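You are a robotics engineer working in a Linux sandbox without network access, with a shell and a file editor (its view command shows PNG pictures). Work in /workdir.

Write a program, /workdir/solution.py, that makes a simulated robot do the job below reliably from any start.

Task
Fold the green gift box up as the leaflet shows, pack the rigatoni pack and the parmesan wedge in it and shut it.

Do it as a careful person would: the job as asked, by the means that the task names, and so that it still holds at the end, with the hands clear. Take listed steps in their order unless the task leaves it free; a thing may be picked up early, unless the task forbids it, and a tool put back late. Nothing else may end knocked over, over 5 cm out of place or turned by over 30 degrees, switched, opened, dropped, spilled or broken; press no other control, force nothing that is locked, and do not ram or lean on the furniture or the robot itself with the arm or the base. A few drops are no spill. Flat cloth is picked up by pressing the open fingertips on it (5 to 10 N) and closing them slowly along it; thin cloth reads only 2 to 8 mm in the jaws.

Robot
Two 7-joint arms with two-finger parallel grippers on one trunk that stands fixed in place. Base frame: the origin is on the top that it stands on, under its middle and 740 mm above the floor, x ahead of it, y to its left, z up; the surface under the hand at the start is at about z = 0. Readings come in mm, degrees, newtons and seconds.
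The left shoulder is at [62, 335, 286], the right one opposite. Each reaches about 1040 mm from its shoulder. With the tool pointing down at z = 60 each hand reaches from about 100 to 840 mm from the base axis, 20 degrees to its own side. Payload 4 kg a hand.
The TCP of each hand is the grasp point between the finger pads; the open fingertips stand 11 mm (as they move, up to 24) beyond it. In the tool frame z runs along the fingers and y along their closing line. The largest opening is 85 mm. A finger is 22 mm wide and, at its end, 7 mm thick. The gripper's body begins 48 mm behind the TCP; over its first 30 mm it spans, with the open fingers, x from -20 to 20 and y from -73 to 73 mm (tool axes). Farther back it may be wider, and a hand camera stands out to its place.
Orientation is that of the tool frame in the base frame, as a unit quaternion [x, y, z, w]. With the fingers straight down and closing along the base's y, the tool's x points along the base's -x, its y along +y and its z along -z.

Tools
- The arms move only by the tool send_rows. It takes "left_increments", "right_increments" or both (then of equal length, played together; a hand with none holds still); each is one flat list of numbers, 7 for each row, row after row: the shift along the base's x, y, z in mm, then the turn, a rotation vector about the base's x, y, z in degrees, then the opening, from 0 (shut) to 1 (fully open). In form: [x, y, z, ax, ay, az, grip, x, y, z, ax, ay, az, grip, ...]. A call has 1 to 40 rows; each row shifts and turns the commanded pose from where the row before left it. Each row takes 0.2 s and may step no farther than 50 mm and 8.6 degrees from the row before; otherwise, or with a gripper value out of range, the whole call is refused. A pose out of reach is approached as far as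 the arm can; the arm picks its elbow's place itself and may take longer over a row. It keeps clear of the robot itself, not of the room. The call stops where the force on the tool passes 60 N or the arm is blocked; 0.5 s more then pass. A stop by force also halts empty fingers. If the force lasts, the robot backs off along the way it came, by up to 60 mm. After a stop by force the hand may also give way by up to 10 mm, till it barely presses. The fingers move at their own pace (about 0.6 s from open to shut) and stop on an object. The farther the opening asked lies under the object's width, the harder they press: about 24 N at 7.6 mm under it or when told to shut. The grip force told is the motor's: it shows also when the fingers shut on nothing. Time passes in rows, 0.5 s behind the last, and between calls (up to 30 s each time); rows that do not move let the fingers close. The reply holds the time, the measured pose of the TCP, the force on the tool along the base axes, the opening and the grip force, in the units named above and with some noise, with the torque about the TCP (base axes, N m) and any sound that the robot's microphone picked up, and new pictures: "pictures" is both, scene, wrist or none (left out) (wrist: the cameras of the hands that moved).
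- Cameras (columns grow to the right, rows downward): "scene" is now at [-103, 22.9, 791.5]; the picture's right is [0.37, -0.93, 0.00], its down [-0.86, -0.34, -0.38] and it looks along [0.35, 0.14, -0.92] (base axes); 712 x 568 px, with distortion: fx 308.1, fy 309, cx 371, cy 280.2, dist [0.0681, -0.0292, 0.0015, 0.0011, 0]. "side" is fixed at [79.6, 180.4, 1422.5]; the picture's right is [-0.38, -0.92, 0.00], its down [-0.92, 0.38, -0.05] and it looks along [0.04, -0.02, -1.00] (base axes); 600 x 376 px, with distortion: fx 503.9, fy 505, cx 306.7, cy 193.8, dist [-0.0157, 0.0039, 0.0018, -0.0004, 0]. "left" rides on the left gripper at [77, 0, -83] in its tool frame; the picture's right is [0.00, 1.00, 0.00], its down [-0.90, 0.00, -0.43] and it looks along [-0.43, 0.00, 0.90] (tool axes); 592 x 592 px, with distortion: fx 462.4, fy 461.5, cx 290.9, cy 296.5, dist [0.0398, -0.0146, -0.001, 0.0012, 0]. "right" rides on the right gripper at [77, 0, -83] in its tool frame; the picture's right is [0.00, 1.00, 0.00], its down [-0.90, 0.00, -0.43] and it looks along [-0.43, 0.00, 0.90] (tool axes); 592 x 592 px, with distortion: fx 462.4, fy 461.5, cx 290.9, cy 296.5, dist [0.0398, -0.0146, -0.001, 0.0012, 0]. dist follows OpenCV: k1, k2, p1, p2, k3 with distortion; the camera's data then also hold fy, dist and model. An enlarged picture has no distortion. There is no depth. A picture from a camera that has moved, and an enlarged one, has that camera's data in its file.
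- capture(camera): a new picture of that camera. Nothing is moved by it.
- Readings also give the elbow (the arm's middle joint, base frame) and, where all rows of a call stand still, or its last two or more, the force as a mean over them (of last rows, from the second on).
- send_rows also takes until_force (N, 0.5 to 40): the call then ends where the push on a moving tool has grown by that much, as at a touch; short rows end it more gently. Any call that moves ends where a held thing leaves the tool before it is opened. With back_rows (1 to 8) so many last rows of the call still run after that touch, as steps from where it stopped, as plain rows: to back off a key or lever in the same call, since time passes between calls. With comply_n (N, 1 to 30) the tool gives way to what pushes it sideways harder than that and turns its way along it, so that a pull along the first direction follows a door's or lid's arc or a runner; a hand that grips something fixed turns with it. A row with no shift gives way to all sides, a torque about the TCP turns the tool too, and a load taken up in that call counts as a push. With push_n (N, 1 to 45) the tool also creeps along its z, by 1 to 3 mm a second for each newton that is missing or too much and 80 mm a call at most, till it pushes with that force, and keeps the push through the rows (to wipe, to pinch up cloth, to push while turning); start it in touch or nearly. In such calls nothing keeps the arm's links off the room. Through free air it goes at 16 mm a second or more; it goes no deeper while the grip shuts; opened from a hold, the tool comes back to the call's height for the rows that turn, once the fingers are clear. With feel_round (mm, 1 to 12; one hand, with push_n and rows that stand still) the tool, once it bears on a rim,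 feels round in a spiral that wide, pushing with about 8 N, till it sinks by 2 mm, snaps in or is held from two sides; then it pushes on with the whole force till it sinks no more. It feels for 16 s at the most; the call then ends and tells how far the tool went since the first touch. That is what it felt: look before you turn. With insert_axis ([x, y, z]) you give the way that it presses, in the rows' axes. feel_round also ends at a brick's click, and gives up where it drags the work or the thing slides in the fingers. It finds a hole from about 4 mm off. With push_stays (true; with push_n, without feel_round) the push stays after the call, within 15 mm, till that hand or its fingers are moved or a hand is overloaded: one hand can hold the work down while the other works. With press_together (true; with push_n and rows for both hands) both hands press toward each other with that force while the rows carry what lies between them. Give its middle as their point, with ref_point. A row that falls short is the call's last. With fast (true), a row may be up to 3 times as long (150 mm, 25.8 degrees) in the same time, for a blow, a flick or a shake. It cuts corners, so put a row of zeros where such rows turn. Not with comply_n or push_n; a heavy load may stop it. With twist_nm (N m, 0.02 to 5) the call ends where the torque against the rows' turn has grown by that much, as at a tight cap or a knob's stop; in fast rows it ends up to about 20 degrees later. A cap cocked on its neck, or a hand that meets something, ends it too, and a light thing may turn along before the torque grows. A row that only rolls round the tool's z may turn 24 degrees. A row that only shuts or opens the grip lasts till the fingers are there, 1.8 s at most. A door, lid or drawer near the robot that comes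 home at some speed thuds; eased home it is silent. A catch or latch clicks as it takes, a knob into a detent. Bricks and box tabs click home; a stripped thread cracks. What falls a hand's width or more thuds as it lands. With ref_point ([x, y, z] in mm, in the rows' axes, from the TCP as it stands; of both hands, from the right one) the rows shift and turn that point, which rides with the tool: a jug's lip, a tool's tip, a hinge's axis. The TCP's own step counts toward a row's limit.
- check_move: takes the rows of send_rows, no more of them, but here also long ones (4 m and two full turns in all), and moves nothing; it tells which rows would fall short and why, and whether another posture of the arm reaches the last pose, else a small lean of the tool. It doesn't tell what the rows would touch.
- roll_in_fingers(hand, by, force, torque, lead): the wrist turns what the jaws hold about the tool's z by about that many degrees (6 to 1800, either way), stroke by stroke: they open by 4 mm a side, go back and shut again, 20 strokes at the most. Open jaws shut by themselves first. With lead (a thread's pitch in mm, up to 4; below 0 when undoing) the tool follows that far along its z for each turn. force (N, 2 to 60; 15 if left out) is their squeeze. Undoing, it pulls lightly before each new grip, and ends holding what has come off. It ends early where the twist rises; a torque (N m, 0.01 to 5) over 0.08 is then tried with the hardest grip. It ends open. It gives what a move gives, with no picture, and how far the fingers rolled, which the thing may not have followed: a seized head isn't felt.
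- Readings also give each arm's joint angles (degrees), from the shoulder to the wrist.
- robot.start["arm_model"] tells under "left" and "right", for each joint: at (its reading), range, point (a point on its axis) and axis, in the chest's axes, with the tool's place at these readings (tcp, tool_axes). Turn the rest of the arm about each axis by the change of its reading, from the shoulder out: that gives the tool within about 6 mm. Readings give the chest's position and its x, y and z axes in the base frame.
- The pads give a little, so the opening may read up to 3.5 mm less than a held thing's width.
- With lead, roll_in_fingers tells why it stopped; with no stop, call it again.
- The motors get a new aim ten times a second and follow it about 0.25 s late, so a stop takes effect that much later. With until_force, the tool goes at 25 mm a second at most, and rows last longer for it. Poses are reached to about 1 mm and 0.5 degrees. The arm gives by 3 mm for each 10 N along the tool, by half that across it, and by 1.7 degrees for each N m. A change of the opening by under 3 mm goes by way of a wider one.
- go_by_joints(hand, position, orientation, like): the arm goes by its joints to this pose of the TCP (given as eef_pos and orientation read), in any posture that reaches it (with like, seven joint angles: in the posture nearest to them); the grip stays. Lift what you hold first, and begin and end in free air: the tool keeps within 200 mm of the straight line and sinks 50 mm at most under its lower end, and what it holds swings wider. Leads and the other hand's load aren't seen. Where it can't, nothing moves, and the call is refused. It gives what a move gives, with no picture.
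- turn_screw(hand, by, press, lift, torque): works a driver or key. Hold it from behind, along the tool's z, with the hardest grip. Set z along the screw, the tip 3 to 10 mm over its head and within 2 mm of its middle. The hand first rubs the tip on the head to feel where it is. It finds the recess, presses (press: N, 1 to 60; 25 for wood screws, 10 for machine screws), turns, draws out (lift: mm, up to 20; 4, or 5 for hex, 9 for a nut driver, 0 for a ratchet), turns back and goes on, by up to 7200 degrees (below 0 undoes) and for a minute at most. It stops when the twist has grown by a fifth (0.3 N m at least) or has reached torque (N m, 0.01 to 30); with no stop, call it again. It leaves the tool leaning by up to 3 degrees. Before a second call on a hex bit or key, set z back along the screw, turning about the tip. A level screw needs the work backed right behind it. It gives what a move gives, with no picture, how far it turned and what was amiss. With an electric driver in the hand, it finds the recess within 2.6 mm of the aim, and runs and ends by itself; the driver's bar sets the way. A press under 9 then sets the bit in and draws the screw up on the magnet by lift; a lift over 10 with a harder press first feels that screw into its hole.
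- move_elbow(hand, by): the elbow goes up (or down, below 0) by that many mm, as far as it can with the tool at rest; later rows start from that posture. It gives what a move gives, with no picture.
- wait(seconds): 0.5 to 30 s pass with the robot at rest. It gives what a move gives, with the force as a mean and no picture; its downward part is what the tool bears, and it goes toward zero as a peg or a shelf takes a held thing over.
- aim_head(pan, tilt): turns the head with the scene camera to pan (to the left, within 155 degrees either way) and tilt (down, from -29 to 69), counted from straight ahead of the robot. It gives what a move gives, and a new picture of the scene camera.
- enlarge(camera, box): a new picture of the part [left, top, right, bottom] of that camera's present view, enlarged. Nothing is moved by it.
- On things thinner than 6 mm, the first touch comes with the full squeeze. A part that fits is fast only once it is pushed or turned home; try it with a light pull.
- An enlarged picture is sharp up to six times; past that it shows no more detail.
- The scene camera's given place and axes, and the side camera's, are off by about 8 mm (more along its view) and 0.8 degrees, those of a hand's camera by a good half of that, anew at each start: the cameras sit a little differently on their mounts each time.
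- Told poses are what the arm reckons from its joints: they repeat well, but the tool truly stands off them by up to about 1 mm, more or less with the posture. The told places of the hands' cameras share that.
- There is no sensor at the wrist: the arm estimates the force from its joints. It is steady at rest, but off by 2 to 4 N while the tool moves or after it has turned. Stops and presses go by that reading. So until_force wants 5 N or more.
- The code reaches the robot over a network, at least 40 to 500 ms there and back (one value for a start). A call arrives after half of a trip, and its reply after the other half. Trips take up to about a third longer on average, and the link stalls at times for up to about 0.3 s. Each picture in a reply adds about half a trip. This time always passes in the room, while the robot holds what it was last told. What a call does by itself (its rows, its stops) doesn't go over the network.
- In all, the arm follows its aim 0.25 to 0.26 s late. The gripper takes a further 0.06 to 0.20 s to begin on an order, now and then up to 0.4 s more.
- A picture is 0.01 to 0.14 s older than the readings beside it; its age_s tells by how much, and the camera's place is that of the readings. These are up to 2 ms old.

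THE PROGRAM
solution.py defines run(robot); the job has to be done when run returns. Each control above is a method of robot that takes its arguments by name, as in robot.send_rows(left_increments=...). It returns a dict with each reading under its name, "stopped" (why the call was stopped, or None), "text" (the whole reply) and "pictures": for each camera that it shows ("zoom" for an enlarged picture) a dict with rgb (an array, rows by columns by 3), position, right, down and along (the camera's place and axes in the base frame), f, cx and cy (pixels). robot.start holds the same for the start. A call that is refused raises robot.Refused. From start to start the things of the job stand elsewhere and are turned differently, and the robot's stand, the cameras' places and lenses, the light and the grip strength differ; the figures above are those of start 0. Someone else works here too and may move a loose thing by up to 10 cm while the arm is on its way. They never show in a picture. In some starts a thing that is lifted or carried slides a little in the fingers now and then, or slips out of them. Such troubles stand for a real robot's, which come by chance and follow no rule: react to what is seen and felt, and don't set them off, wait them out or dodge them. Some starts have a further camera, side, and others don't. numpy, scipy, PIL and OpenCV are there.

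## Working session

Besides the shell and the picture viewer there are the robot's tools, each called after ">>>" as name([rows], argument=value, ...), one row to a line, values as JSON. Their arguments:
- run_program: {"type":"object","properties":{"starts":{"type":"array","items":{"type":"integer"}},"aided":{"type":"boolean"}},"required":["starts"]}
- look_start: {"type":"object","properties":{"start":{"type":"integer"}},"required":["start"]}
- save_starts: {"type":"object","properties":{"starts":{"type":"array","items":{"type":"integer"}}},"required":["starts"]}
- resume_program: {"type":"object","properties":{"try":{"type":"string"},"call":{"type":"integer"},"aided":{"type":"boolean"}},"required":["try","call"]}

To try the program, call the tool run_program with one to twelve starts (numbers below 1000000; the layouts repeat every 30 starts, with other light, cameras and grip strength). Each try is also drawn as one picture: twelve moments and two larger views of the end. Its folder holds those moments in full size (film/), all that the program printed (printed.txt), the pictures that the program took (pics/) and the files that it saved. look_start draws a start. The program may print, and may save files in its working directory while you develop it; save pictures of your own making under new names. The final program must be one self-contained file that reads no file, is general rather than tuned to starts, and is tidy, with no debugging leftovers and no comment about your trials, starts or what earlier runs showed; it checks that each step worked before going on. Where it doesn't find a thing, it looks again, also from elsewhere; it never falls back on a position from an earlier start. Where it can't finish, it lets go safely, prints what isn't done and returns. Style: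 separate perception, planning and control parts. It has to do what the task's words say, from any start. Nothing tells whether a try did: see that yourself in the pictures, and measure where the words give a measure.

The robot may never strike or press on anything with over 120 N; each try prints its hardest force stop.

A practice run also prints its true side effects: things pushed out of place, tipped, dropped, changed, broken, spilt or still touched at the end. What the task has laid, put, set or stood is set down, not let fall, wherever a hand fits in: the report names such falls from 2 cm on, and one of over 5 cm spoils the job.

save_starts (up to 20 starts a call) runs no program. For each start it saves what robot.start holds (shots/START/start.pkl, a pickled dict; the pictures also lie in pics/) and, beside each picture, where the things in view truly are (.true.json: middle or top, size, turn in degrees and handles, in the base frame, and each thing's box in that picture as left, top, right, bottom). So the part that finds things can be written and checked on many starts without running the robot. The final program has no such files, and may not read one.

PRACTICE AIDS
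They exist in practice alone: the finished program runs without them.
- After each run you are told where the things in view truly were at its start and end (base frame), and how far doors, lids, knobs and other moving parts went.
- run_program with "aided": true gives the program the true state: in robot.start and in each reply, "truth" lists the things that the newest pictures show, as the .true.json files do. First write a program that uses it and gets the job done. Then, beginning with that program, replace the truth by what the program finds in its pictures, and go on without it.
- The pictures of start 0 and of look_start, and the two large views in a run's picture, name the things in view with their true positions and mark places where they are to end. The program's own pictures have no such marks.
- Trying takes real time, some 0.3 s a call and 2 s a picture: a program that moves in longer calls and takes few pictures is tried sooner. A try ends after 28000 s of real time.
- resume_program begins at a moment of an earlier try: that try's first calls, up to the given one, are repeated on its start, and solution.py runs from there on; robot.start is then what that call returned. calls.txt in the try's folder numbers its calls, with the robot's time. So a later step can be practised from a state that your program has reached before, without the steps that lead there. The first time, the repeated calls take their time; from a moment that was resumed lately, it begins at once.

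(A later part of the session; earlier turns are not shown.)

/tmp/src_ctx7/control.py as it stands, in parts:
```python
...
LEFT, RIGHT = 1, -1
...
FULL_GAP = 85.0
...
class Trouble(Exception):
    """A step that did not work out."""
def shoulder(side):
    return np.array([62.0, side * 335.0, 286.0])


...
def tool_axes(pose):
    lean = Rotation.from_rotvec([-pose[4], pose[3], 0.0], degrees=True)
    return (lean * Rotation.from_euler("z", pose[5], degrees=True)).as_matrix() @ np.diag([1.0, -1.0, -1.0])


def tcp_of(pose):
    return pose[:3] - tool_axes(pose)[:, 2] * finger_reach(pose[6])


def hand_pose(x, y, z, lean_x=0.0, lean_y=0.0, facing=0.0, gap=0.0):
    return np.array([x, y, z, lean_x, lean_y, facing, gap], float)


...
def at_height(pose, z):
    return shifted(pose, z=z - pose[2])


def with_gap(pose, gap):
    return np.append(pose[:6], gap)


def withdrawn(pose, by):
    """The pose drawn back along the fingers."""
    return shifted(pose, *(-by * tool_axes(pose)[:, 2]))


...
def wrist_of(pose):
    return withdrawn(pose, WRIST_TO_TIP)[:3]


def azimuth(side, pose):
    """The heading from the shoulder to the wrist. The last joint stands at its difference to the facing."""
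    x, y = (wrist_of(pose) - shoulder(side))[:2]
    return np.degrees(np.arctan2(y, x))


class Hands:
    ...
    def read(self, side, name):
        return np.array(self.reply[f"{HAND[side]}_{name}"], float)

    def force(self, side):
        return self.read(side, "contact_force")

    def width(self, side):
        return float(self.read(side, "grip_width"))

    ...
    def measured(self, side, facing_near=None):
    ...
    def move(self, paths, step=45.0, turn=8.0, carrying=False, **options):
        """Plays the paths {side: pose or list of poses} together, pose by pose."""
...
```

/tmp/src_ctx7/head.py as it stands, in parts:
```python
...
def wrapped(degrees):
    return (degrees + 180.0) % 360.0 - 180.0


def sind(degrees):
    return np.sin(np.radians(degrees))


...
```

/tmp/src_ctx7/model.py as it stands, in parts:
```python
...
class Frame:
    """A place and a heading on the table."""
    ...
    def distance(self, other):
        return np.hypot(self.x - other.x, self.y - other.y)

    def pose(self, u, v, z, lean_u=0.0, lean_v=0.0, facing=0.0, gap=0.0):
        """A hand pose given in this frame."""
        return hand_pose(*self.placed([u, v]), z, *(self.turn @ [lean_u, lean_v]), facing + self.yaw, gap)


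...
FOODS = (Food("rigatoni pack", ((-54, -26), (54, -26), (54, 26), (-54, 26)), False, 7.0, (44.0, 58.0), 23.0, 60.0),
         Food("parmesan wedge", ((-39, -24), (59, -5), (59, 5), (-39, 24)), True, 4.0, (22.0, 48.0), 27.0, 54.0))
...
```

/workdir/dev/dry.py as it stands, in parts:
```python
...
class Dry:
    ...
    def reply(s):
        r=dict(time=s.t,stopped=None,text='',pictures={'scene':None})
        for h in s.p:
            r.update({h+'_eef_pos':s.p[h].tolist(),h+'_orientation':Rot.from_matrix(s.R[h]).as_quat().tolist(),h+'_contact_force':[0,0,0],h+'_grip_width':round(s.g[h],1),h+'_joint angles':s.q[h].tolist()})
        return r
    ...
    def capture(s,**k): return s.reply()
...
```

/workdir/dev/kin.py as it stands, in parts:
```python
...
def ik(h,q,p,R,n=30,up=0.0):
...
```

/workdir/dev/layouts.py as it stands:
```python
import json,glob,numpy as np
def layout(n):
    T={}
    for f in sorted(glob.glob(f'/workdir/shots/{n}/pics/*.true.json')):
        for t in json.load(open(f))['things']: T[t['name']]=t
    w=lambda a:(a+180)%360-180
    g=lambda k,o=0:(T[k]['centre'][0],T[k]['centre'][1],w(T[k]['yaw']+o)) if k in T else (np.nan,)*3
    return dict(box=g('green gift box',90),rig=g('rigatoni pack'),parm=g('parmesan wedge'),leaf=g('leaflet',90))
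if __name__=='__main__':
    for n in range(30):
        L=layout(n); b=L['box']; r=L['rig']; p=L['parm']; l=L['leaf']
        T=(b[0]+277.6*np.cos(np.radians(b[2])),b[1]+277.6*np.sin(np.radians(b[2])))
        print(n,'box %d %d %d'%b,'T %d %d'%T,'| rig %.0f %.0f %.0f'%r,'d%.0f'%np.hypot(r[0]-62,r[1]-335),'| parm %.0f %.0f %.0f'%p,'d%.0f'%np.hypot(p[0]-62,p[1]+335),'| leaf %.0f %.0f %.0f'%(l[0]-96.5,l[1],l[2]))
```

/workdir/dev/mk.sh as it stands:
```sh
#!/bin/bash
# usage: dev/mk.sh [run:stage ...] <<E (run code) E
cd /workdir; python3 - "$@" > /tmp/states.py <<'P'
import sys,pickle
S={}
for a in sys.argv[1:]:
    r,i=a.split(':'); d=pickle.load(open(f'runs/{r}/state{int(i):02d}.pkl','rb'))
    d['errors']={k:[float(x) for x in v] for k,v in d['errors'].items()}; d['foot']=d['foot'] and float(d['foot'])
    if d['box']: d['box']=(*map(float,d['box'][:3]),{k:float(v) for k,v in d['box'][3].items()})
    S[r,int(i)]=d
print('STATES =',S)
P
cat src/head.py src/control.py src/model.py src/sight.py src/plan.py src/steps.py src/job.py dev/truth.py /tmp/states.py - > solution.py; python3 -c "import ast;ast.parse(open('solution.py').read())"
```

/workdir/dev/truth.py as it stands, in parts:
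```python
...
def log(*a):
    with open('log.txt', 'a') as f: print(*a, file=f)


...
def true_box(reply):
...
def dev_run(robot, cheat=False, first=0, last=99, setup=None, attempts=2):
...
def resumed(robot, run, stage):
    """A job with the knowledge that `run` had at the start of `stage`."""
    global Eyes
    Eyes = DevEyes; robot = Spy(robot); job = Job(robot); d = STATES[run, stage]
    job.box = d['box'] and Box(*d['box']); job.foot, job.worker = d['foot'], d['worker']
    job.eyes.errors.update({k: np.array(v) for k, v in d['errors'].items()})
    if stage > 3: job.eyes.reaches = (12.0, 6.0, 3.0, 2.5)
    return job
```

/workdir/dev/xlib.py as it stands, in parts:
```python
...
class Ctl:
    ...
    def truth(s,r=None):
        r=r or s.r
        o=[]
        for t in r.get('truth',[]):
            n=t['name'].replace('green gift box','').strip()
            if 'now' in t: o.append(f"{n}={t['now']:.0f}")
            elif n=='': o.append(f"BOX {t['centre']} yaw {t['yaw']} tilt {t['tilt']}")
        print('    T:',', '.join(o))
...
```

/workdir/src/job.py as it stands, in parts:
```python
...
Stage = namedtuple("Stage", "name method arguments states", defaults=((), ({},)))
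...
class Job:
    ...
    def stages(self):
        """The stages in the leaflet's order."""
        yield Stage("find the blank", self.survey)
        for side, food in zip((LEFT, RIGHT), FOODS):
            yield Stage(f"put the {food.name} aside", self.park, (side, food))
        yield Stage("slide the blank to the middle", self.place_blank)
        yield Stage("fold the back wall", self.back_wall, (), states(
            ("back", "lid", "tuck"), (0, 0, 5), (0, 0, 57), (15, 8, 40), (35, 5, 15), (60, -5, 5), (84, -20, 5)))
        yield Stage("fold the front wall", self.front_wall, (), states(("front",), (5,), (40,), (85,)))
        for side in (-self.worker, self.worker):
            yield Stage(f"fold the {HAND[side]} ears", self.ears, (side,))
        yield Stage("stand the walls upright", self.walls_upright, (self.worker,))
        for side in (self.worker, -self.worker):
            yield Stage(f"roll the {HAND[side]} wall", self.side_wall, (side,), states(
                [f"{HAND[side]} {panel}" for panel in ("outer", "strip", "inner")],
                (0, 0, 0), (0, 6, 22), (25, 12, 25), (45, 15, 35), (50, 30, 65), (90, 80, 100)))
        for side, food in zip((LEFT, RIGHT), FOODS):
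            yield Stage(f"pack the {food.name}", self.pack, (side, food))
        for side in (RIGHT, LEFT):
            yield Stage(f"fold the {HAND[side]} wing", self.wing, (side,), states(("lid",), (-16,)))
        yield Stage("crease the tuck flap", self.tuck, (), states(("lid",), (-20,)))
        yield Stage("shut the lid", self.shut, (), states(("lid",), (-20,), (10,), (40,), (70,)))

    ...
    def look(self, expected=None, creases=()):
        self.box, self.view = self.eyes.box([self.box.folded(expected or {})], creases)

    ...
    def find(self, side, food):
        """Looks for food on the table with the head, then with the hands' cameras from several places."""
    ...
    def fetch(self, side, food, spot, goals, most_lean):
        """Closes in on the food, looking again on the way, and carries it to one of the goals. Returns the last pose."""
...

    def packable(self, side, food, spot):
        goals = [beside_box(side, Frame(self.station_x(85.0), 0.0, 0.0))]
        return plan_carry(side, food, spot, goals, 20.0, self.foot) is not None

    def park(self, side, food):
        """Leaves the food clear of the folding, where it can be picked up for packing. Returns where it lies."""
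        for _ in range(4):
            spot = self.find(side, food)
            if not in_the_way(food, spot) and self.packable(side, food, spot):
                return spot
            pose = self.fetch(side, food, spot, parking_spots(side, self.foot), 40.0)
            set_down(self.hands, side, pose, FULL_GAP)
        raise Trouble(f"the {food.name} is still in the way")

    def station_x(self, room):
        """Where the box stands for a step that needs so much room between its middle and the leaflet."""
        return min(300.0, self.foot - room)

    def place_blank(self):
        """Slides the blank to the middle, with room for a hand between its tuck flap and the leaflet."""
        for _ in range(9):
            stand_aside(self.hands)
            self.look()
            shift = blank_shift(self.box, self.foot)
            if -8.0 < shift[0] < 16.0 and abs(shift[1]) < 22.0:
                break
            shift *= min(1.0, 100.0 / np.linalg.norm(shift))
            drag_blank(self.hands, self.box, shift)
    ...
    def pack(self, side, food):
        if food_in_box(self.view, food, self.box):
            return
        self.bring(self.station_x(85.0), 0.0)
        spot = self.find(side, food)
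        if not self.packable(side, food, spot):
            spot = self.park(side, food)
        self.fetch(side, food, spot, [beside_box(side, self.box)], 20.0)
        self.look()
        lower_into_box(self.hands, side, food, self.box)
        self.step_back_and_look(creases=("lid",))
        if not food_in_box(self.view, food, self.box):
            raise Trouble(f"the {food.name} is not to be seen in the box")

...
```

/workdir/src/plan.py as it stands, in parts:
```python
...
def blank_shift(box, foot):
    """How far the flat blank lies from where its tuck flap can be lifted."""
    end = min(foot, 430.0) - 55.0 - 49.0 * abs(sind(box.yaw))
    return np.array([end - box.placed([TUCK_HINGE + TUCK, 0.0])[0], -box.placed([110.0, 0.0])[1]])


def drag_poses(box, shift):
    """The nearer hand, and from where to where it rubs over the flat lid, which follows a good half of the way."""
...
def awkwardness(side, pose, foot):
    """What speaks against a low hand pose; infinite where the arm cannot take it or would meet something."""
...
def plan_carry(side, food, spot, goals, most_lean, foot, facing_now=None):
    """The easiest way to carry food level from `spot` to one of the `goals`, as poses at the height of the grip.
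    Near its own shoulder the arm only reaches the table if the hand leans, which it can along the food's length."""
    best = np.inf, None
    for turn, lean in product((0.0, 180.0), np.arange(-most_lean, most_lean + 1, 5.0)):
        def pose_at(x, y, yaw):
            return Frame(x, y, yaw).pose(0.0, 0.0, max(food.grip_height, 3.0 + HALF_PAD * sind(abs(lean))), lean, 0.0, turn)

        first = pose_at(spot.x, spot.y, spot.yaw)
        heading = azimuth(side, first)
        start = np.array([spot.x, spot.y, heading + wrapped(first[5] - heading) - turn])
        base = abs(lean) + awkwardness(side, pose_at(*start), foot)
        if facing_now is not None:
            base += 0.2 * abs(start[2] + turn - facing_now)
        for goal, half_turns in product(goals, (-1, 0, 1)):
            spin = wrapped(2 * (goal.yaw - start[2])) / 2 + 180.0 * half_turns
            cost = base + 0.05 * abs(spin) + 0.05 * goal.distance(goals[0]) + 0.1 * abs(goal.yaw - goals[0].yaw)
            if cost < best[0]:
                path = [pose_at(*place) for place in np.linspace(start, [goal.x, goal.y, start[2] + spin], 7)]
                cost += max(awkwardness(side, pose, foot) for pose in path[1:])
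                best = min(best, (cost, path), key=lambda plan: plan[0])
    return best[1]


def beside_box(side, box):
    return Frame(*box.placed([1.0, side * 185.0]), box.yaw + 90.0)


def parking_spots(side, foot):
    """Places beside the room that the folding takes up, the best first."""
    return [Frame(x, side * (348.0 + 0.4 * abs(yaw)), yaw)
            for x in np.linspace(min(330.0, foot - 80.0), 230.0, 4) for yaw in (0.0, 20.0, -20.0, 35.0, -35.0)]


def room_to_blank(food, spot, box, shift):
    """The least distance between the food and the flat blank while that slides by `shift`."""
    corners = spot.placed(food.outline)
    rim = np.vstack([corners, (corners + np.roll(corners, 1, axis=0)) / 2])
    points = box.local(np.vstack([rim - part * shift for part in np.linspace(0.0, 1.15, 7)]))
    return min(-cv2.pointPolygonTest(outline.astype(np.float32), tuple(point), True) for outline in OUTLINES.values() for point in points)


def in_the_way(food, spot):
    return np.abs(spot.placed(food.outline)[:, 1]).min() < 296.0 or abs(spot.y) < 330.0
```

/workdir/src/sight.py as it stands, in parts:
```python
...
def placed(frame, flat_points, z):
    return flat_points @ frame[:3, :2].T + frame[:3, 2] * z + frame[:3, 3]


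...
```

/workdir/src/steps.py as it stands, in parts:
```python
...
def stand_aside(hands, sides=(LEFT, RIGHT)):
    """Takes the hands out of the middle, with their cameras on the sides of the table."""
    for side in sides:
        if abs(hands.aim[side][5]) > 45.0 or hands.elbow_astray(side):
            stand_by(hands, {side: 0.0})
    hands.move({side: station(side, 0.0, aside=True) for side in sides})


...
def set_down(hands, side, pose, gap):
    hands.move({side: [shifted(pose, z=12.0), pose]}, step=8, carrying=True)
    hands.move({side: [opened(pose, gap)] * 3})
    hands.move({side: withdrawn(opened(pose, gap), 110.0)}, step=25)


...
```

```bash
cd /workdir && grep -n "parmesan" runs/049_start22/*.txt | head -5 | cut -c1-250; cat > /tmp/p2.py <<'E'
import sys; sys.path.insert(0,'/workdir/dev')
from lib import *
from layouts import layout
L=layout(22); s=Frame(*L['parm']); foot=436; food=FOODS[1]; side=RIGHT
for turn in (0,180):
  for lean in (-45,-40,-35,-30,-20,0,20,30,40):
    p=Frame(s.x,s.y,s.yaw).pose(0,0,max(4,3+11*sind(abs(lean))),lean,0,turn); h=azimuth(side,p); p[5]=h+wrapped(p[5]-h)
    w=wrist_of(p); cam=p[:3]+tool_axes(p)@[92,0,-107]
    print(turn,lean,awkwardness(side,p,foot),'d %.0f twist %.0f'%(np.linalg.norm(w-shoulder(side)),h-p[5]),'cam',cam.round(),'w',w.round())
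E
python3 /tmp/p2.py
```

```text
runs/049_start22/log.txt:6:== 2 put the parmesan wedge aside call 12
runs/049_start22/log.txt:7:  FOOD parmesan wedge ('scene', 'left', 'right') [ 144.8 -137.2  146.9] (array([ 2.5, -5.3]), 0)
runs/049_start22/log.txt:8:  FOOD parmesan wedge ['right'] [ 159.5 -156.3  146.8] (array([-20.3,   2.7]), 0)
runs/049_start22/log.txt:9:  FOOD parmesan wedge ['right'] [ 156.  -153.5  146.5] (array([-15.8,   2.3]), -1)
runs/049_start22/log.txt:10:grip parmesan wedge t=42 |r e=[ 0.8 -0.9  1.9] F=[ 1  1 -1] w=40.8 q=[ 15  42   0 141 -52  32   5] | 135.0,137.2,-17.6,t0 
0 -45 0.41493865769432436 d 289 twist -134 cam [ 153. -149.  151.] w [ 341. -271.  246.]
0 -40 0.09124905713284193 d 273 twist -131 cam [ 143. -142.  151.] w [ 324. -260.  265.]
0 -35 inf d 258 twist -127 cam [ 132. -135.  150.] w [ 304. -247.  282.]
0 -30 inf d 244 twist -122 cam [ 122. -129.  147.] w [ 284. -234.  297.]
0 -20 inf d 223 twist -111 cam [ 102. -116.  139.] w [ 240. -205.  320.]
0 0 inf d 215 twist -80 cam [ 67. -93. 111.] w [ 144. -143.  337.]
0 20 inf d 257 twist -54 cam [ 41. -76.  76.] w [ 48. -81. 320.]
0 30 inf d 289 twist -45 cam [ 32. -70.  55.] w [  4. -52. 297.]
0 40 inf d 324 twist -39 cam [ 27. -67.  33.] w [-36. -26. 265.]
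180 -45 inf d 289 twist 46 cam [ 262. -220.   21.] w [ 341. -271.  246.]
180 -40 inf d 273 twist 49 cam [ 261. -219.   33.] w [ 324. -260.  265.]
180 -35 inf d 258 twist 53 cam [ 259. -217.   44.] w [ 304. -247.  282.]
180 -30 inf d 244 twist 58 cam [ 256. -216.   55.] w [ 284. -234.  297.]
180 -20 inf d 223 twist 69 cam [ 247. -210.   76.] w [ 240. -205.  320.]
180 0 inf d 215 twist 100 cam [ 221. -193.  111.] w [ 144. -143.  337.]
180 20 inf d 257 twist 126 cam [ 186. -170.  139.] w [ 48. -81. 320.]
180 30 inf d 289 twist 135 cam [ 166. -157.  147.] w [  4. -52. 297.]
180 40 inf d 324 twist 141 cam [ 145. -144.  151.] w [-36. -26. 265.]
```

```bash
cd /workdir && python3 - <<'E'
def sub(path, old, new, count=1):
    s=open(path).read(); assert s.count(old)>=1, (path, old); open(path,'w').write(s.replace(old,new,count))
sub('src/plan.py','''    """The easiest way to carry food level from `spot` to one of the `goals`, as poses at the height of the grip.
''','''    """The easiest way to carry food level from `spot` to one of the `goals` {frame: cost}, as poses at the height of the grip.
''')
sub('src/plan.py','cost = base + 0.05 * abs(spin) + 0.05 * goal.distance(goals[0]) + 0.1 * abs(goal.yaw - goals[0].yaw)','cost = base + 0.05 * abs(spin) + goals[goal]')
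sub('src/plan.py','''    return Frame(*box.placed([1.0, side * 185.0]), box.yaw + 90.0)''','''    return {Frame(*box.placed([1.0, side * 185.0]), box.yaw + 90.0): 0.0}''')
sub('src/plan.py','''    """Places beside the room that the folding takes up, the best first."""
    return [Frame(x, side * (348.0 + 0.4 * abs(yaw)), yaw)
            for x in np.linspace(min(330.0, foot - 80.0), 230.0, 4) for yaw in (0.0, 20.0, -20.0, 35.0, -35.0)]
''','''    """{frame: cost} of places beside the room that the folding takes up, and of some that are only good for a new grip."""
    best = min(330.0, foot - 80.0)
    spots = {Frame(x, side * (348.0 + 0.4 * abs(yaw)), yaw): 0.05 * (best - x) + 0.1 * abs(yaw)
             for x, yaw in product(np.linspace(best, 230.0, 4), (0.0, 20.0, -20.0, 35.0, -35.0))}
    return spots | {Frame(x, side * y, yaw): 100.0 for x, y, yaw in product((best, 260.0), (320.0, 250.0), (0.0, 45.0, 90.0, 135.0))}
''')
s=open('src/job.py').read()
s=s.replace('''            yield Stage(f"put the {food.name} aside", self.park, (side, food))
        yield Stage("slide the blank to the middle", self.place_blank)
''','''            yield Stage(f"take the {food.name} out of the blank's way", self.clear_way, (side, food))
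        yield Stage("slide the blank to the middle", self.place_blank)
        for side, food in zip((LEFT, RIGHT), FOODS):
            yield Stage(f"put the {food.name} aside", self.park, (side, food))
''')
i=s.index('    def packable('); j=s.index('    def station_x(')
s=s[:i]+'''    def packable(self, side, food, spot):
        goals = beside_box(side, Frame(self.station_x(85.0), 0.0, 0.0))
        return plan_carry(side, food, spot, goals, 20.0, self.foot) is not None

    def put_aside(self, side, food, lies_well, shift):
        """Moves the food aside, clear of a blank that slides by `shift`, till it lies well. Returns where it lies."""
        for _ in range(4):
            spot = self.find(side, food)
            if lies_well(spot):
                return spot
            goals = {goal: cost for goal, cost in parking_spots(side, self.foot).items()
                     if room_to_blank(food, goal, self.box, shift) > 25.0}
            set_down(self.hands, side, self.fetch(side, food, spot, goals, 40.0), FULL_GAP)
        raise Trouble(f"the {food.name} is still in the way")

    def clear_way(self, side, food):
        def lies_well(spot):
            return room_to_blank(food, spot, self.box, shift) > min(25.0, room_to_blank(food, spot, self.box, 0.0 * shift) - 3.0)

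        shift = blank_shift(self.box, self.foot)
        self.put_aside(side, food, lies_well, shift)

    def park(self, side, food):
        """Leaves the food clear of the folding, where it can be picked up for packing."""
        return self.put_aside(side, food, lambda spot: not in_the_way(food, spot) and self.packable(side, food, spot), np.zeros(2))

'''+s[j:]
s=s.replace('self.fetch(side, food, spot, [beside_box(side, self.box)], 20.0)','self.fetch(side, food, spot, beside_box(side, self.box), 20.0)')
open('src/job.py','w').write(s)
sub('dev/truth.py',"if stage > 3: job.eyes.reaches","if stage > 3: job.eyes.reaches")
E
dev/mk.sh <<'E'
def run(robot):
    box = []
    dev_run(robot, last=2, setup=box.append)
    job = box[0]; h = job.hands
    stand_aside(h); job.look()
    b = true_box(job.eyes.shot); total = blank_shift(b, job.foot); d = total / np.linalg.norm(total)
    variants = [('gap0 16N', 0, 5.5, 0, {}), ('gap85 12N', 85, 4, 0, {}), ('gap50 9N', 50, 3, 0, {}), ('gap50 perp', 50, 5, 90, {}), ('gap50 push', 50, 1, 0, dict(push_n=10.0)), ('gap20 15N', 20, 5, 0, {}), ('gap85 push', 85, 1, 0, dict(push_n=15.0)), ('gap0 push', 0, 1, 0, dict(push_n=10.0))]
    for k, (name, gap, depth, turn, opt) in enumerate(variants):
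        b = true_box(h.reply); shift = d * 55 * (1 if k % 2 == 0 else -1)
        side, start, end = drag_poses(b, shift)
        for p in (start, end): p[6] = gap; p[2] += 6.7 - depth; p[5] += -turn * np.sign(p[5])
        try:
            h.move({side: [at_height(withdrawn(start, 120.0), 120), withdrawn(start, 14.0)]}); h.move({side: start}, step=5); f = h.force(side)
            n = job.hands.robot.n; h.move({side: end}, step=3, **opt); note = f'calls {job.hands.robot.n - n} F {f[2]:.0f} {h.force(side)} w {h.width(side)}'
            if opt: h.aim[side] = with_gap(h.measured(side), gap)
        except Trouble as e: note = 'STOP ' + str(e)[:70]
        h.move({side: withdrawn(h.aim[side], 120.0)}); job.hands.reply = job.hands.robot.capture(camera='scene') | {k: v for k, v in h.reply.items() if k != 'truth'}
        a = true_box(h.reply); moved = a.placed([165, 0]) - b.placed([165, 0]); way = (end - start)[:2]
        log('DRAG', name, 'lean %.0f' % np.hypot(*start[3:5]), 'follow %.2f' % (moved @ way / (way @ way)), 'yaw %.1f' % (a.yaw - b.yaw), note)
E
```

```text
(no output)
```

>>> run_program(starts=[9,27,22], aided=true)

```text
start 9: the program ran to its end; ended at 177 s after 74 calls; force stops 0; side effects: none; picture: runs/054_start9/film.png
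truly, at the start (base frame, mm): green gift box middle [107.0, -149.0, 2.0], turned -86.0 degrees; rigatoni pack middle [154.0, 175.0, 10.0], turned -40.0 degrees; green gift box inside top [111.0, -149.0, 3.0], turned -86.0 degrees; parmesan wedge middle [382.0, -307.0, 9.0], turned 172.0 degrees; leaflet middle [508.0, 30.0, 133.0], turned -93.0 degrees; green gift box tuck flap middle [356.0, -133.0, 2.0], turned to -0.0 degrees (shut 90.0, open 0.0); green gift box left lid wing middle [270.0, -38.0, 2.0], turned to 0.0 degrees (shut 90.0, open 0.0); green gift box lid middle [276.0, -138.0, 2.0], turned to -0.0 degrees (shut 90.0, open 0.0); green gift box right lid wing middle [283.0, -238.0, 2.0], turned to 0.0 degrees (shut 90.0, open 0.0)
truly, at the end (base frame, mm): green gift box middle [128.0, -153.0, 2.0], turned -87.0 degrees; rigatoni pack middle [299.0, 348.0, 10.0], turned 0.0 degrees; green gift box inside top [132.0, -153.0, 3.0], turned -87.0 degrees; parmesan wedge middle [382.0, -307.0, 9.0], turned 172.0 degrees; green gift box lid middle [297.0, -143.0, 2.0], turned to 0.0 degrees (shut 90.0, open 0.0); green gift box right lid wing middle [303.0, -243.0, 2.0], turned to 0.9 degrees (shut 90.0, open 0.0); green gift box tuck flap middle [377.0, -138.0, 2.0], turned to 0.3 degrees (shut 90.0, open 0.0); green gift box back wall middle [214.0, -148.0, 2.0], turned to -0.0 degrees (shut 90.0, open 0.0); green gift box right back ear middle [219.0, -256.0, 2.0], turned to 0.5 degrees (shut 90.0, open 0.0); green gift box left lid wing middle [291.0, -43.0, 2.0], turned to 0.9 degrees (shut 90.0, open 0.0); green gift box left back ear middle [205.0, -39.0, 2.0], turned to 1.1 degrees (shut 90.0, open 0.0); green gift box right outer wall middle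 [135.0, -273.0, 2.0], turned to 0.0 degrees (shut 90.0, open 0.0); green gift box right wall top middle [137.0, -307.0, 2.0], turned to 0.1 degrees (shut 90.0, open 0.0); green gift box left outer wall middle [121.0, -33.0, 2.0], turned to 0.0 degrees (shut 90.0, open 0.0); green gift box right inner wall middle [139.0, -342.0, 2.0], turned to 0.0 degrees (shut 90.0, open 0.0); green gift box left wall top middle [119.0, 2.0, 2.0], turned to 0.1 degrees (shut 90.0, open 0.0)
truly, parts that move: green gift box tuck flap turns from 90 (shut) to 0 (open) degrees: -0 at the start, -0 to 0.3 on the way, 0.3 at the end; green gift box left lid wing turns from 90 (shut) to 0 (open) degrees: 0 at the start, 0 to 0.9 on the way, 0.9 at the end; green gift box lid turns from 90 (shut) to 0 (open) degrees: -0 at the start, -0 to -0 on the way, 0 at the end; green gift box right lid wing turns from 90 (shut) to 0 (open) degrees: 0 at the start, 0 to 0.9 on the way, 0.9 at the end; green gift box left inner wall turns from 90 (shut) to 0 (open) degrees: 0 at the start, 0 to 0 on the way, 0 at the end; green gift box left back ear turns from 90 (shut) to 0 (open) degrees: 0 at the start, 0 to 1.3 on the way, 1.1 at the end; green gift box left wall top turns from 90 (shut) to 0 (open) degrees: 0 at the start, 0 to 0.1 on the way, 0.1 at the end; green gift box left outer wall turns from 90 (shut) to 0 (open) degrees: -0 at the start, -0 to 0.1 on the way, 0 at the end
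done 26

start 27: the program crashed; ended at 79 s after 41 calls; force stops 0; side effects: none; picture: runs/054_start27/film.png
truly, at the start (base frame, mm): green gift box middle [152.0, -148.0, 2.0], turned -56.0 degrees; rigatoni pack middle [256.0, 202.0, 10.0], turned 121.0 degrees; green gift box inside top [155.0, -146.0, 3.0], turned -56.0 degrees; parmesan wedge middle [401.0, -357.0, 9.0], turned -98.0 degrees; leaflet middle [516.0, 34.0, 133.0], turned -87.0 degrees; green gift box tuck flap middle [359.0, -8.0, 2.0], turned to -0.0 degrees (shut 90.0, open 0.0); green gift box lid middle [292.0, -53.0, 2.0], turned to -0.0 degrees (shut 90.0, open 0.0); green gift box right lid wing middle [348.0, -136.0, 2.0], turned to 0.0 degrees (shut 90.0, open 0.0); green gift box left lid wing middle [236.0, 30.0, 2.0], turned to 0.0 degrees (shut 90.0, open 0.0); green gift box back wall middle [223.0, -100.0, 2.0], turned to -0.0 degrees (shut 90.0, open 0.0); green gift box right back ear middle [282.0, -191.0, 2.0], turned to 0.0 degrees (shut 90.0, open 0.0); green gift box left back ear middle [161.0, -11.0, 2.0], turned to 0.0 degrees (shut 90.0, open 0.0); green gift box right outer wall middle [219.0, -247.0, 2.0], turned to -0.0 degrees (shut 90.0, open 0.0); green gift box left outer wall middle [85.0, -48.0, 2.0], turned to -0.0 degrees (shut 90.0, open 0.0); green gift box right wall top middle [238.0, -276.0, 2.0], turned to 0.0 degrees (shut 90.0, open 0.0); green gift box left wall top middle [65.0, -19.0, 2.0], turned to 0.0 degrees (shut 90.0, open 0.0)
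truly, at the end (base frame, mm): green gift box middle [132.0, -90.0, 2.0], turned -53.0 degrees; rigatoni pack middle [327.0, 349.0, 10.0], turned 180.0 degrees; green gift box inside top [135.0, -88.0, 3.0], turned -53.0 degrees; parmesan wedge middle [401.0, -357.0, 9.0], turned -98.0 degrees; green gift box lid middle [267.0, 12.0, 2.0], turned to 0.0 degrees (shut 90.0, open 0.0); green gift box back wall middle [200.0, -39.0, 2.0], turned to -0.0 degrees (shut 90.0, open 0.0); green gift box tuck flap middle [331.0, 60.0, 2.0], turned to 0.3 degrees (shut 90.0, open 0.0); green gift box left lid wing middle [206.0, 92.0, 2.0], turned to 0.3 degrees (shut 90.0, open 0.0); green gift box right lid wing middle [327.0, -68.0, 2.0], turned to 0.2 degrees (shut 90.0, open 0.0); green gift box left back ear middle [133.0, 47.0, 2.0], turned to 0.3 degrees (shut 90.0, open 0.0); green gift box right back ear middle [264.0, -126.0, 2.0], turned to 0.3 degrees (shut 90.0, open 0.0); green gift box left outer wall middle [59.0, 5.0, 2.0], turned to 0.0 degrees (shut 90.0, open 0.0); green gift box right outer wall middle [204.0, -186.0, 2.0], turned to 0.0 degrees (shut 90.0, open 0.0); leaflet middle [516.0, 34.0, 133.0], turned -87.0 degrees; green gift box left wall top middle [38.0, 33.0, 2.0], turned to 0.0 degrees (shut 90.0, open 0.0); green gift box right wall top middle [225.0, -214.0, 2.0], turned to 0.0 degrees (shut 90.0, open 0.0)
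truly, parts that move: green gift box tuck flap turns from 90 (shut) to 0 (open) degrees: -0 at the start, -0 to 0.3 on the way, 0.3 at the end; green gift box lid turns from 90 (shut) to 0 (open) degrees: -0 at the start, -0 to -0 on the way, 0 at the end; green gift box right lid wing turns from 90 (shut) to 0 (open) degrees: 0 at the start, 0 to 0.2 on the way, 0.2 at the end; green gift box left lid wing turns from 90 (shut) to 0 (open) degrees: 0 at the start, 0 to 0.3 on the way, 0.3 at the end; green gift box back wall turns from 90 (shut) to 0 (open) degrees: -0 at the start, -0 to -0 on the way, -0 at the end; green gift box right back ear turns from 90 (shut) to 0 (open) degrees: 0 at the start, 0 to 0.3 on the way, 0.3 at the end; green gift box left back ear turns from 90 (shut) to 0 (open) degrees: 0 at the start, 0 to 0.3 on the way, 0.3 at the end; green gift box right outer wall turns from 90 (shut) to 0 (open) degrees: -0 at the start, -0 to -0 on the way, 0 at the end
done 31
Traceback (most recent call last):
  File "solution.py", line 1758, in run
    h.move({side: withdrawn(h.aim[side], 120.0)}); job.hands.reply = job.hands.robot.capture(camera='scene') | {k: v for k, v in h.reply.items() if k != 'truth'}
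    ~~~~~~^^^^^^^^^^^^^^^^^^^^^^^^^^^^^^^^^^^^^^^
  File "solution.py", line 147, in move
    self._check_reach(lines, todo)
    ~~~~~~~~~~~~~~~~~^^^^^^^^^^^^^
  File "solution.py", line 160, in _check_reach
    raise Trouble(line)
<run_path>.Trouble: left hand out of reach, approached as far as the arm can: row 1 (row 1: the arm would meet the other arm; short by 31.0 mm and 0.0 degrees)

start 22: the program ran to its end; ended at 156 s after 72 calls; force stops 0; side effects: none; picture: runs/054_start22/film.png
truly, at the start (base frame, mm): green gift box middle [135.0, 137.0, 2.0], turned -108.0 degrees; rigatoni pack middle [195.0, 451.0, 10.0], turned -147.0 degrees; green gift box inside top [139.0, 136.0, 3.0], turned -108.0 degrees; parmesan wedge middle [144.0, -143.0, 9.0], turned 147.0 degrees; leaflet middle [533.0, 152.0, 133.0], turned -90.0 degrees; green gift box tuck flap middle [373.0, 62.0, 2.0], turned to -0.0 degrees (shut 90.0, open 0.0); green gift box lid middle [297.0, 86.0, 2.0], turned to -0.0 degrees (shut 90.0, open 0.0); green gift box left lid wing middle [327.0, 182.0, 2.0], turned to 0.0 degrees (shut 90.0, open 0.0); green gift box right lid wing middle [267.0, -9.0, 2.0], turned to 0.0 degrees (shut 90.0, open 0.0); green gift box back wall middle [217.0, 111.0, 2.0], turned to -0.0 degrees (shut 90.0, open 0.0); green gift box left back ear middle [248.0, 216.0, 2.0], turned to 0.0 degrees (shut 90.0, open 0.0); green gift box right back ear middle [182.0, 8.0, 2.0], turned to 0.0 degrees (shut 90.0, open 0.0); green gift box left inner wall middle [192.0, 318.0, 2.0], turned to 0.0 degrees (shut 90.0, open 0.0); green gift box left outer wall middle [171.0, 252.0, 2.0], turned to -0.0 degrees (shut 90.0, open 0.0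); green gift box left wall top middle [182.0, 285.0, 2.0], turned to 0.0 degrees (shut 90.0, open 0.0)
truly, at the end (base frame, mm): green gift box middle [166.0, 151.0, 2.0], turned -105.0 degrees; rigatoni pack middle [195.0, 451.0, 10.0], turned -147.0 degrees; green gift box inside top [170.0, 150.0, 3.0], turned -105.0 degrees; parmesan wedge middle [246.0, -347.0, 9.0], turned 179.0 degrees; green gift box lid middle [330.0, 108.0, 2.0], turned to 0.0 degrees (shut 90.0, open 0.0); green gift box left lid wing middle [355.0, 205.0, 2.0], turned to 1.3 degrees (shut 90.0, open 0.0); green gift box back wall middle [249.0, 129.0, 2.0], turned to -0.0 degrees (shut 90.0, open 0.0); green gift box tuck flap middle [407.0, 87.0, 2.0], turned to 0.5 degrees (shut 90.0, open 0.0); green gift box right lid wing middle [304.0, 11.0, 2.0], turned to 1.1 degrees (shut 90.0, open 0.0); green gift box left back ear middle [275.0, 235.0, 2.0], turned to 0.8 degrees (shut 90.0, open 0.0); green gift box right back ear middle [219.0, 25.0, 2.0], turned to 1.0 degrees (shut 90.0, open 0.0); leaflet middle [542.0, 154.0, 133.0], turned -90.0 degrees; green gift box left outer wall middle [197.0, 267.0, 2.0], turned to 0.0 degrees (shut 90.0, open 0.0); green gift box left wall top middle [205.0, 301.0, 2.0], turned to 0.1 degrees (shut 90.0, open 0.0); green gift box right outer wall middle [135.0, 35.0, 2.0], turned to 0.0 degrees (shut 90.0, open 0.0); green gift box left inner wall middle [214.0, 334.0, 2.0], turned to 0.0 degrees (shut 90.0, open 0.0)
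truly, parts that move: green gift box tuck flap turns from 90 (shut) to 0 (open) degrees: -0 at the start, -0 to 0.5 on the way, 0.5 at the end; green gift box lid turns from 90 (shut) to 0 (open) degrees: -0 at the start, -0 to -0 on the way, 0 at the end; green gift box left lid wing turns from 90 (shut) to 0 (open) degrees: 0 at the start, 0 to 1.4 on the way, 1.3 at the end; green gift box right lid wing turns from 90 (shut) to 0 (open) degrees: 0 at the start, 0 to 1.4 on the way, 1.1 at the end; green gift box back wall turns from 90 (shut) to 0 (open) degrees: -0 at the start, -0.1 to -0 on the way, -0 at the end; green gift box left back ear turns from 90 (shut) to 0 (open) degrees: 0 at the start, 0 to 0.8 on the way, 0.8 at the end; green gift box right back ear turns from 90 (shut) to 0 (open) degrees: 0 at the start, 0 to 1.4 on the way, 1 at the end; green gift box left inner wall turns from 90 (shut) to 0 (open) degrees: 0 at the start, 0 to 0 on the way, 0 at the end
done 27
```

```bash
cd /workdir; for d in runs/054*; do echo $d; grep -E "DRAG|TROUBLE|FAILED|Error" $d/log.txt | cut -c1-170; done
```

```text
runs/054_start22
DRAG gap0 16N lean 0 follow 0.71 yaw -3.0 calls 1 F 14 [ 4.1  3.9 13.6] w 0.0
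DRAG gap85 12N lean 0 follow 0.69 yaw 3.7 calls 1 F 10 [ 1.2 -6.7  9.6] w 86.0
DRAG gap50 9N lean 0 follow 0.50 yaw -2.8 calls 1 F 9 [ 3.6  1.8 11.6] w 50.8
DRAG gap50 perp lean 0 follow 0.82 yaw 3.5 calls 1 F 12 [-1.2 -7.8 11.5] w 51.2
DRAG gap50 push lean 0 follow 0.58 yaw -2.7 calls 1 F 4 [ 5.2  2.4 11.6] w 50.8
DRAG gap20 15N lean 0 follow 0.68 yaw 1.6 calls 1 F 22 [ -2.7 -11.7  20.2] w 21.5
DRAG gap85 push lean 0 follow 0.70 yaw -0.8 calls 1 F 5 [ 7.6  5.1 16.1] w 86.5
DRAG gap0 push lean 0 follow 0.62 yaw 3.0 calls 1 F 6 [-0.4 -6.   9.1] w 0.0
runs/054_start27
DRAG gap0 16N lean 0 follow 0.69 yaw 3.2 calls 1 F 11 [ 6.6 -6.9 10.7] w 0.0
runs/054_start9
DRAG gap0 16N lean 0 follow 0.72 yaw 3.5 calls 1 F 18 [  1.2 -10.4  17. ] w 0.0
DRAG gap85 12N lean 0 follow 0.70 yaw -3.3 calls 1 F 14 [-0.5  3.6 13. ] w 86.4
DRAG gap50 9N lean 0 follow 0.60 yaw 3.9 calls 1 F 10 [ 0.4 -9.1 11.6] w 50.8
DRAG gap50 perp lean 0 follow 0.78 yaw -4.4 calls 1 F 14 [-1.5  2.3 12.4] w 50.8
DRAG gap50 push lean 0 follow 0.55 yaw 3.1 calls 1 F 6 [ 1.6 -7.6 10.5] w 50.3
DRAG gap20 15N lean 0 follow 0.66 yaw -2.2 calls 1 F 22 [-1.3  7.7 18.6] w 21.2
DRAG gap85 push lean 0 follow 0.70 yaw 1.9 calls 1 F 6 [  2.2 -10.5  13.6] w 86.4
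DRAG gap0 push lean 0 follow 0.52 yaw -2.7 calls 1 F 6 [-0.4  0.7  9.4] w 0.0
```

```bash
cd /workdir && python3 - <<'E'
for r in ('051_start8','051_start21','053_start8'):
    L=[l.split() for l in open(f'runs/{r}/calls.txt') if l[0].isdigit()]
    print(r,[(int(b[0]),round(float(b[1])-float(a[1]),1),'E' if a[3]=='move_elbow' else '') for a,b in zip(L,L[1:]) if b[3]=='go_by_joints'])
E
sed -n 98,109p runs/051_start8/log.txt | cut -c1-220; grep -n "TROUBLE" -B8 -A3 runs/051_start8/log.txt | cut -c1-250 | head -40
```

```text
051_start8 [(4, 8.0, 'E'), (6, 10.5, ''), (14, 6.8, ''), (28, 8.1, 'E'), (59, 3.3, ''), (73, 4.2, 'E'), (75, 4.3, ''), (80, 8.3, ''), (81, 5.3, ''), (118, 2.3, ''), (120, 13.0, 'E'), (141, 4.7, ''), (149, 5.3, ''), (151, 2.2, 'E'), (167, 8.5, 'E'), (169, 9.7, ''), (173, 5.2, ''), (181, 5.3, ''), (182, 9.7, ''), (196, 4.8, 'E'), (205, 5.1, 'E'), (224, 11.9, 'E'), (238, 5.3, ''), (246, 5.2, ''), (247, 9.8, ''), (271, 5.2, 'E'), (279, 10.0, ''), (280, 9.8, ''), (306, 5.5, 'E'), (314, 5.3, ''), (316, 5.2, ''), (336, 5.3, ''), (356, 5.3, ''), (357, 5.2, ''), (371, 14.2, ''), (372, 14.3, ''), (386, 5.2, ''), (394, 9.7, ''), (395, 9.8, ''), (413, 3.6, 'E')]
051_start21 [(4, 8.1, 'E'), (6, 9.7, ''), (19, 6.0, ''), (33, 3.4, 'E'), (54, 3.0, 'E'), (63, 3.9, ''), (76, 4.2, ''), (78, 4.2, ''), (83, 8.2, ''), (84, 5.3, ''), (121, 2.5, ''), (122, 12.9, ''), (143, 1.7, ''), (162, 5.0, 'E'), (170, 1.6, ''), (171, 5.2, ''), (190, 5.5, 'E'), (204, 5.2, ''), (205, 14.3, ''), (231, 5.2, 'E'), (239, 9.7, ''), (241, 9.9, 'E'), (273, 5.2, ''), (276, 9.4, 'E'), (280, 5.3, ''), (288, 5.3, ''), (307, 5.4, 'E'), (315, 5.3, ''), (317, 5.3, ''), (339, 8.9, 'E'), (347, 5.3, ''), (367, 5.3, ''), (369, 14.8, 'E'), (383, 14.2, ''), (384, 14.2, ''), (398, 9.8, ''), (399, 14.3, ''),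 (417, 6.5, 'E'), (438, 5.3, ''), (440, 5.3, ''), (444, 5.3, ''), (445, 5.2, '')]
053_start8 [(4, 8.0, 'E'), (6, 10.5, ''), (14, 6.8, ''), (28, 8.1, 'E'), (59, 3.3, ''), (73, 4.2, 'E'), (75, 4.3, ''), (80, 8.3, ''), (81, 5.3, ''), (118, 2.3, ''), (120, 13.0, 'E'), (141, 4.7, ''), (149, 5.3, ''), (151, 2.2, 'E'), (167, 8.5, 'E'), (169, 9.7, ''), (173, 5.2, ''), (181, 5.3, ''), (182, 9.7, ''), (196, 4.8, 'E'), (205, 5.1, 'E'), (224, 14.1, 'E'), (238, 5.3, ''), (246, 5.2, ''), (247, 9.9, ''), (271, 5.1, 'E'), (279, 9.9, ''), (280, 9.9, ''), (306, 6.0, 'E'), (314, 5.2, ''), (316, 5.2, ''), (336, 5.3, ''), (356, 5.3, ''), (357, 5.1, ''), (371, 14.3, ''), (372, 15.1, ''), (386, 5.3, ''), (394, 9.7, ''), (395, 9.9, '')]
  LOOK 15 call 221 true 270.8 55.9 -0.1 err 0.4 -0.7 -0.1 share 0.95 B 78/77 L -22/-19
  RIM front 82.0 0.92
  RIM right front ear 86.0 0.45
  RIM right back ear 86.0 0.61
== 8 stand the walls upright call 221
elbow t=530 |r e=[0.5 0.4 0.7] F=[ 1 -3  0] w=0.0 q=[144   8 127 124 172 -61 -28] | 270.8,55.9,-0.1,t0  ['right hand out of reach, approached as far as the arm can: row 1', 'stops so far: 1, the hardest at 60 N']
hold t=545 |l e=[ 0.8 -1.  12. ] F=[ 2  0 32] w=85.6 q=[ 39  34  -3 137  12   8 127] | 270.9,56.0,-0.0,t0  ['stops so far: 1, the hardest at 60 N']
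  LOOK 16 call 227 true 270.9 56.0 -0.0 err 0.3 -0.5 -0.2 share 0.81
pulled t=550 |r e=[-4.6  0.4  4.3] F=[-7 -3 11] w=3.1 | 271.0,56.0,0.0,t0 F93 rEf90 ['stops so far: 1, the hardest at 60 N']
pulled t=555 |r e=[1.9 0.6 0.8] F=[ 6 -2  0] w=3.1 | 271.0,56.0,0.0,t0 F90 B92 rEf86 rEb90 ['stops so far: 1, the hardest at 60 N']
  LOOK 17 call 236 true 270.9 55.9 -0.0 err 0.3 -0.8 -0.2 share 0.95 B 85/84 L -21/-19
  RIM front 90.0 0.86
62-  RIM left back ear 38.0 0.0
63-  LOOK 7 call 147 true 270.0 -53.9 0.0 err -0.0 -1.4 -0.1 share 0.86 L -22/-16
64-  RIM front 90.0 0.84
65-elbow t=335 |r e=[0.3 0.4 0.7] F=[ 1 -3  0] w=14.8 q=[ -1  -2 -28 122  -1  60 154] | 270.0,-53.9,0.0,t0 rEf-22 ['right hand out of reach, approached as far as the arm can: row 1']
66-hold t=340 |r e=[-0.4 -0.  11.8] F=[-1 -3 34] w=85.6 q=[ 41  34   0 138   2   8 136] | 270.0,-54.0,0.0,t0 F90 B82 lEf-22
67-  LOOK 8 call 154 true 270.0 -54.0 0.0 err -0.1 -1.3 -0.1 share 0.72
68-ear 152 t=348 |l e=[-0.4 -1.6 -0.4] F=[3 0 1] w=0.0 | 270.0,-54.0,0.0,t0 lEf150
69-ear free t=360 |l e=[-0.3 -0.9 -0. ] F=[ 4 -1  0] w=0.0 | 270.0,-54.0,0.0,t0 F83 lEf88
70:TROUBLE stopped in row 12 (right hand): the force on the tool passed its limit at 60 N (the readings are from after the stop); the commanded pose is now the measured one t=367 |l e=[0. 0. 0.] F=[ 2 -3  3] w=0.0 q=[ -1  39 -36 142  14 -11 127] |r e
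71-elbow t=377 |l e=[ 0.8  0.6 -0.3] F=[4 0 1] w=13.9 q=[-63   9 -97 121  10  61 126] | 266.9,-73.4,0.8,t0 B84 L-20 ['left hand out of reach, approached as far as the arm can: row 1', 'stops so far: 1, the hardest at 60 N']
72-  LOOK 9 call 171 true 266.8 -73.5 0.8 err -0.3 -1.3 -0.2 share 0.82
73-  RIM left front ear 86.0 0.87
```

```bash
cd /workdir && cat dev/kin.py | head -40; cat > /tmp/k1.py <<'E'
import sys; sys.path.insert(0,'/workdir/dev')
from lib import *
from kin import ik,fk
for p in ((280,210,215),(310,335,240),(340,335,225),(350,335,215),(360,335,215),(310,210,215),(320,210,205),(300,230,200),(330,230,215)):
    pose=hand_pose(*p,gap=85); h=azimuth(1,pose)
    q=ik('left',[-h,8,0,127,0,45,h],tcp_of(pose),tool_axes(pose),60)
    print(p,q[0].round(),'elbow',q[3][3].round())
E
python3 /tmp/k1.py
```

```text
import pickle,numpy as np
from scipy.spatial.transform import Rotation as Rot
S=pickle.load(open('/workdir/shots/4/start.pkl','rb'))
AM=S['arm_model']; CH=np.array(S['chest position'])
def rod(a,t):
    K=np.array([[0,-a[2],a[1]],[a[2],0,-a[0]],[-a[1],a[0],0]]); return np.eye(3)+np.sin(t)*K+(1-np.cos(t))*K@K
def fk(h,q):
    m=AM[h]; R=np.eye(3); t=np.zeros(3); P=[];Ax=[]
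    for a,p,at,x in zip(m['axis'],m['point'],m['at'],q):
        a=np.array(a)/np.linalg.norm(a); p=np.array(p)+CH
        P.append(R@p+t); Ax.append(R@a)
        r=rod(a,np.radians(x-at)); t=t+R@(p-r@p); R=R@r
    return R@(np.array(m['tcp'])+CH)+t, R@np.array(m['tool_axes']).T, np.array(P), np.array(Ax)
def ik(h,q,p,R,n=30,up=0.0):
    q=np.array(q,float); lo,hi=np.array(AM[h]['range']).T
    for i in range(n):
        tp,tR,P,Ax=fk(h,q)
        e=np.r_[(p-tp)/300,Rot.from_matrix(R@tR.T).as_rotvec()]
        if np.linalg.norm(e)<1e-4 and (not up or i>n-3): break
        J=np.vstack([np.cross(Ax,tp-P).T/300,Ax.T])
        w=np.ones(7)
        for _ in range(3):
            Jp=(w[:,None]*J.T)@np.linalg.inv(J@(w[:,None]*J.T)+1e-5*np.eye(6))
            dq=Jp@e
            if up: z=np.zeros(7); z[2]=-np.radians(q[2])*up; dq+=(np.eye(7)-Jp@J)@z
            dq*=min(1,0.3/max(np.abs(dq).max(),1e-9))
            qn=q+np.degrees(dq); bad=((qn<lo)|(qn>hi))&(w>0.5)
            if not bad.any(): break
            w[bad]=1e-6
        q=np.clip(qn,lo,hi)
    tp,tR,P,Ax=fk(h,q)
    return q,np.linalg.norm(p-tp),np.degrees(np.linalg.norm(Rot.from_matrix(R@tR.T).as_rotvec())),P
(280, 210, 215) [ 29.  -2.   0. 125.   0.  57. -28.] elbow [ 51. 341. 706.]
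(310, 335, 240) [ -1.  -4.   0. 122.   0.  62.   1.] elbow [ 32. 335. 706.]
(340, 335, 225) [ -1.   1.   0. 120.  -0.  59.   1.] elbow [ 70. 335. 707.]
(350, 335, 215) [ -1.   4.   0. 119.  -0.  57.   1.] elbow [ 86. 336. 706.]
(360, 335, 215) [ -1.   5.   1. 118.  -0.  57.   1.] elbow [ 96. 336. 705.]
(310, 210, 215) [ 26.   2.   0. 121.  -0.  57. -25.] elbow [ 75. 329. 706.]
(320, 210, 205) [ 25.   4.   0. 121.  -0.  55. -24.] elbow [ 89. 323. 706.]
(300, 230, 200) [ 23.   1.   0. 126.  -0.  54. -22.] elbow [ 69. 332. 707.]
(330, 230, 215) [ 21.   3.   0. 120.  -0.  57. -20.] elbow [ 85. 327. 706.]
```

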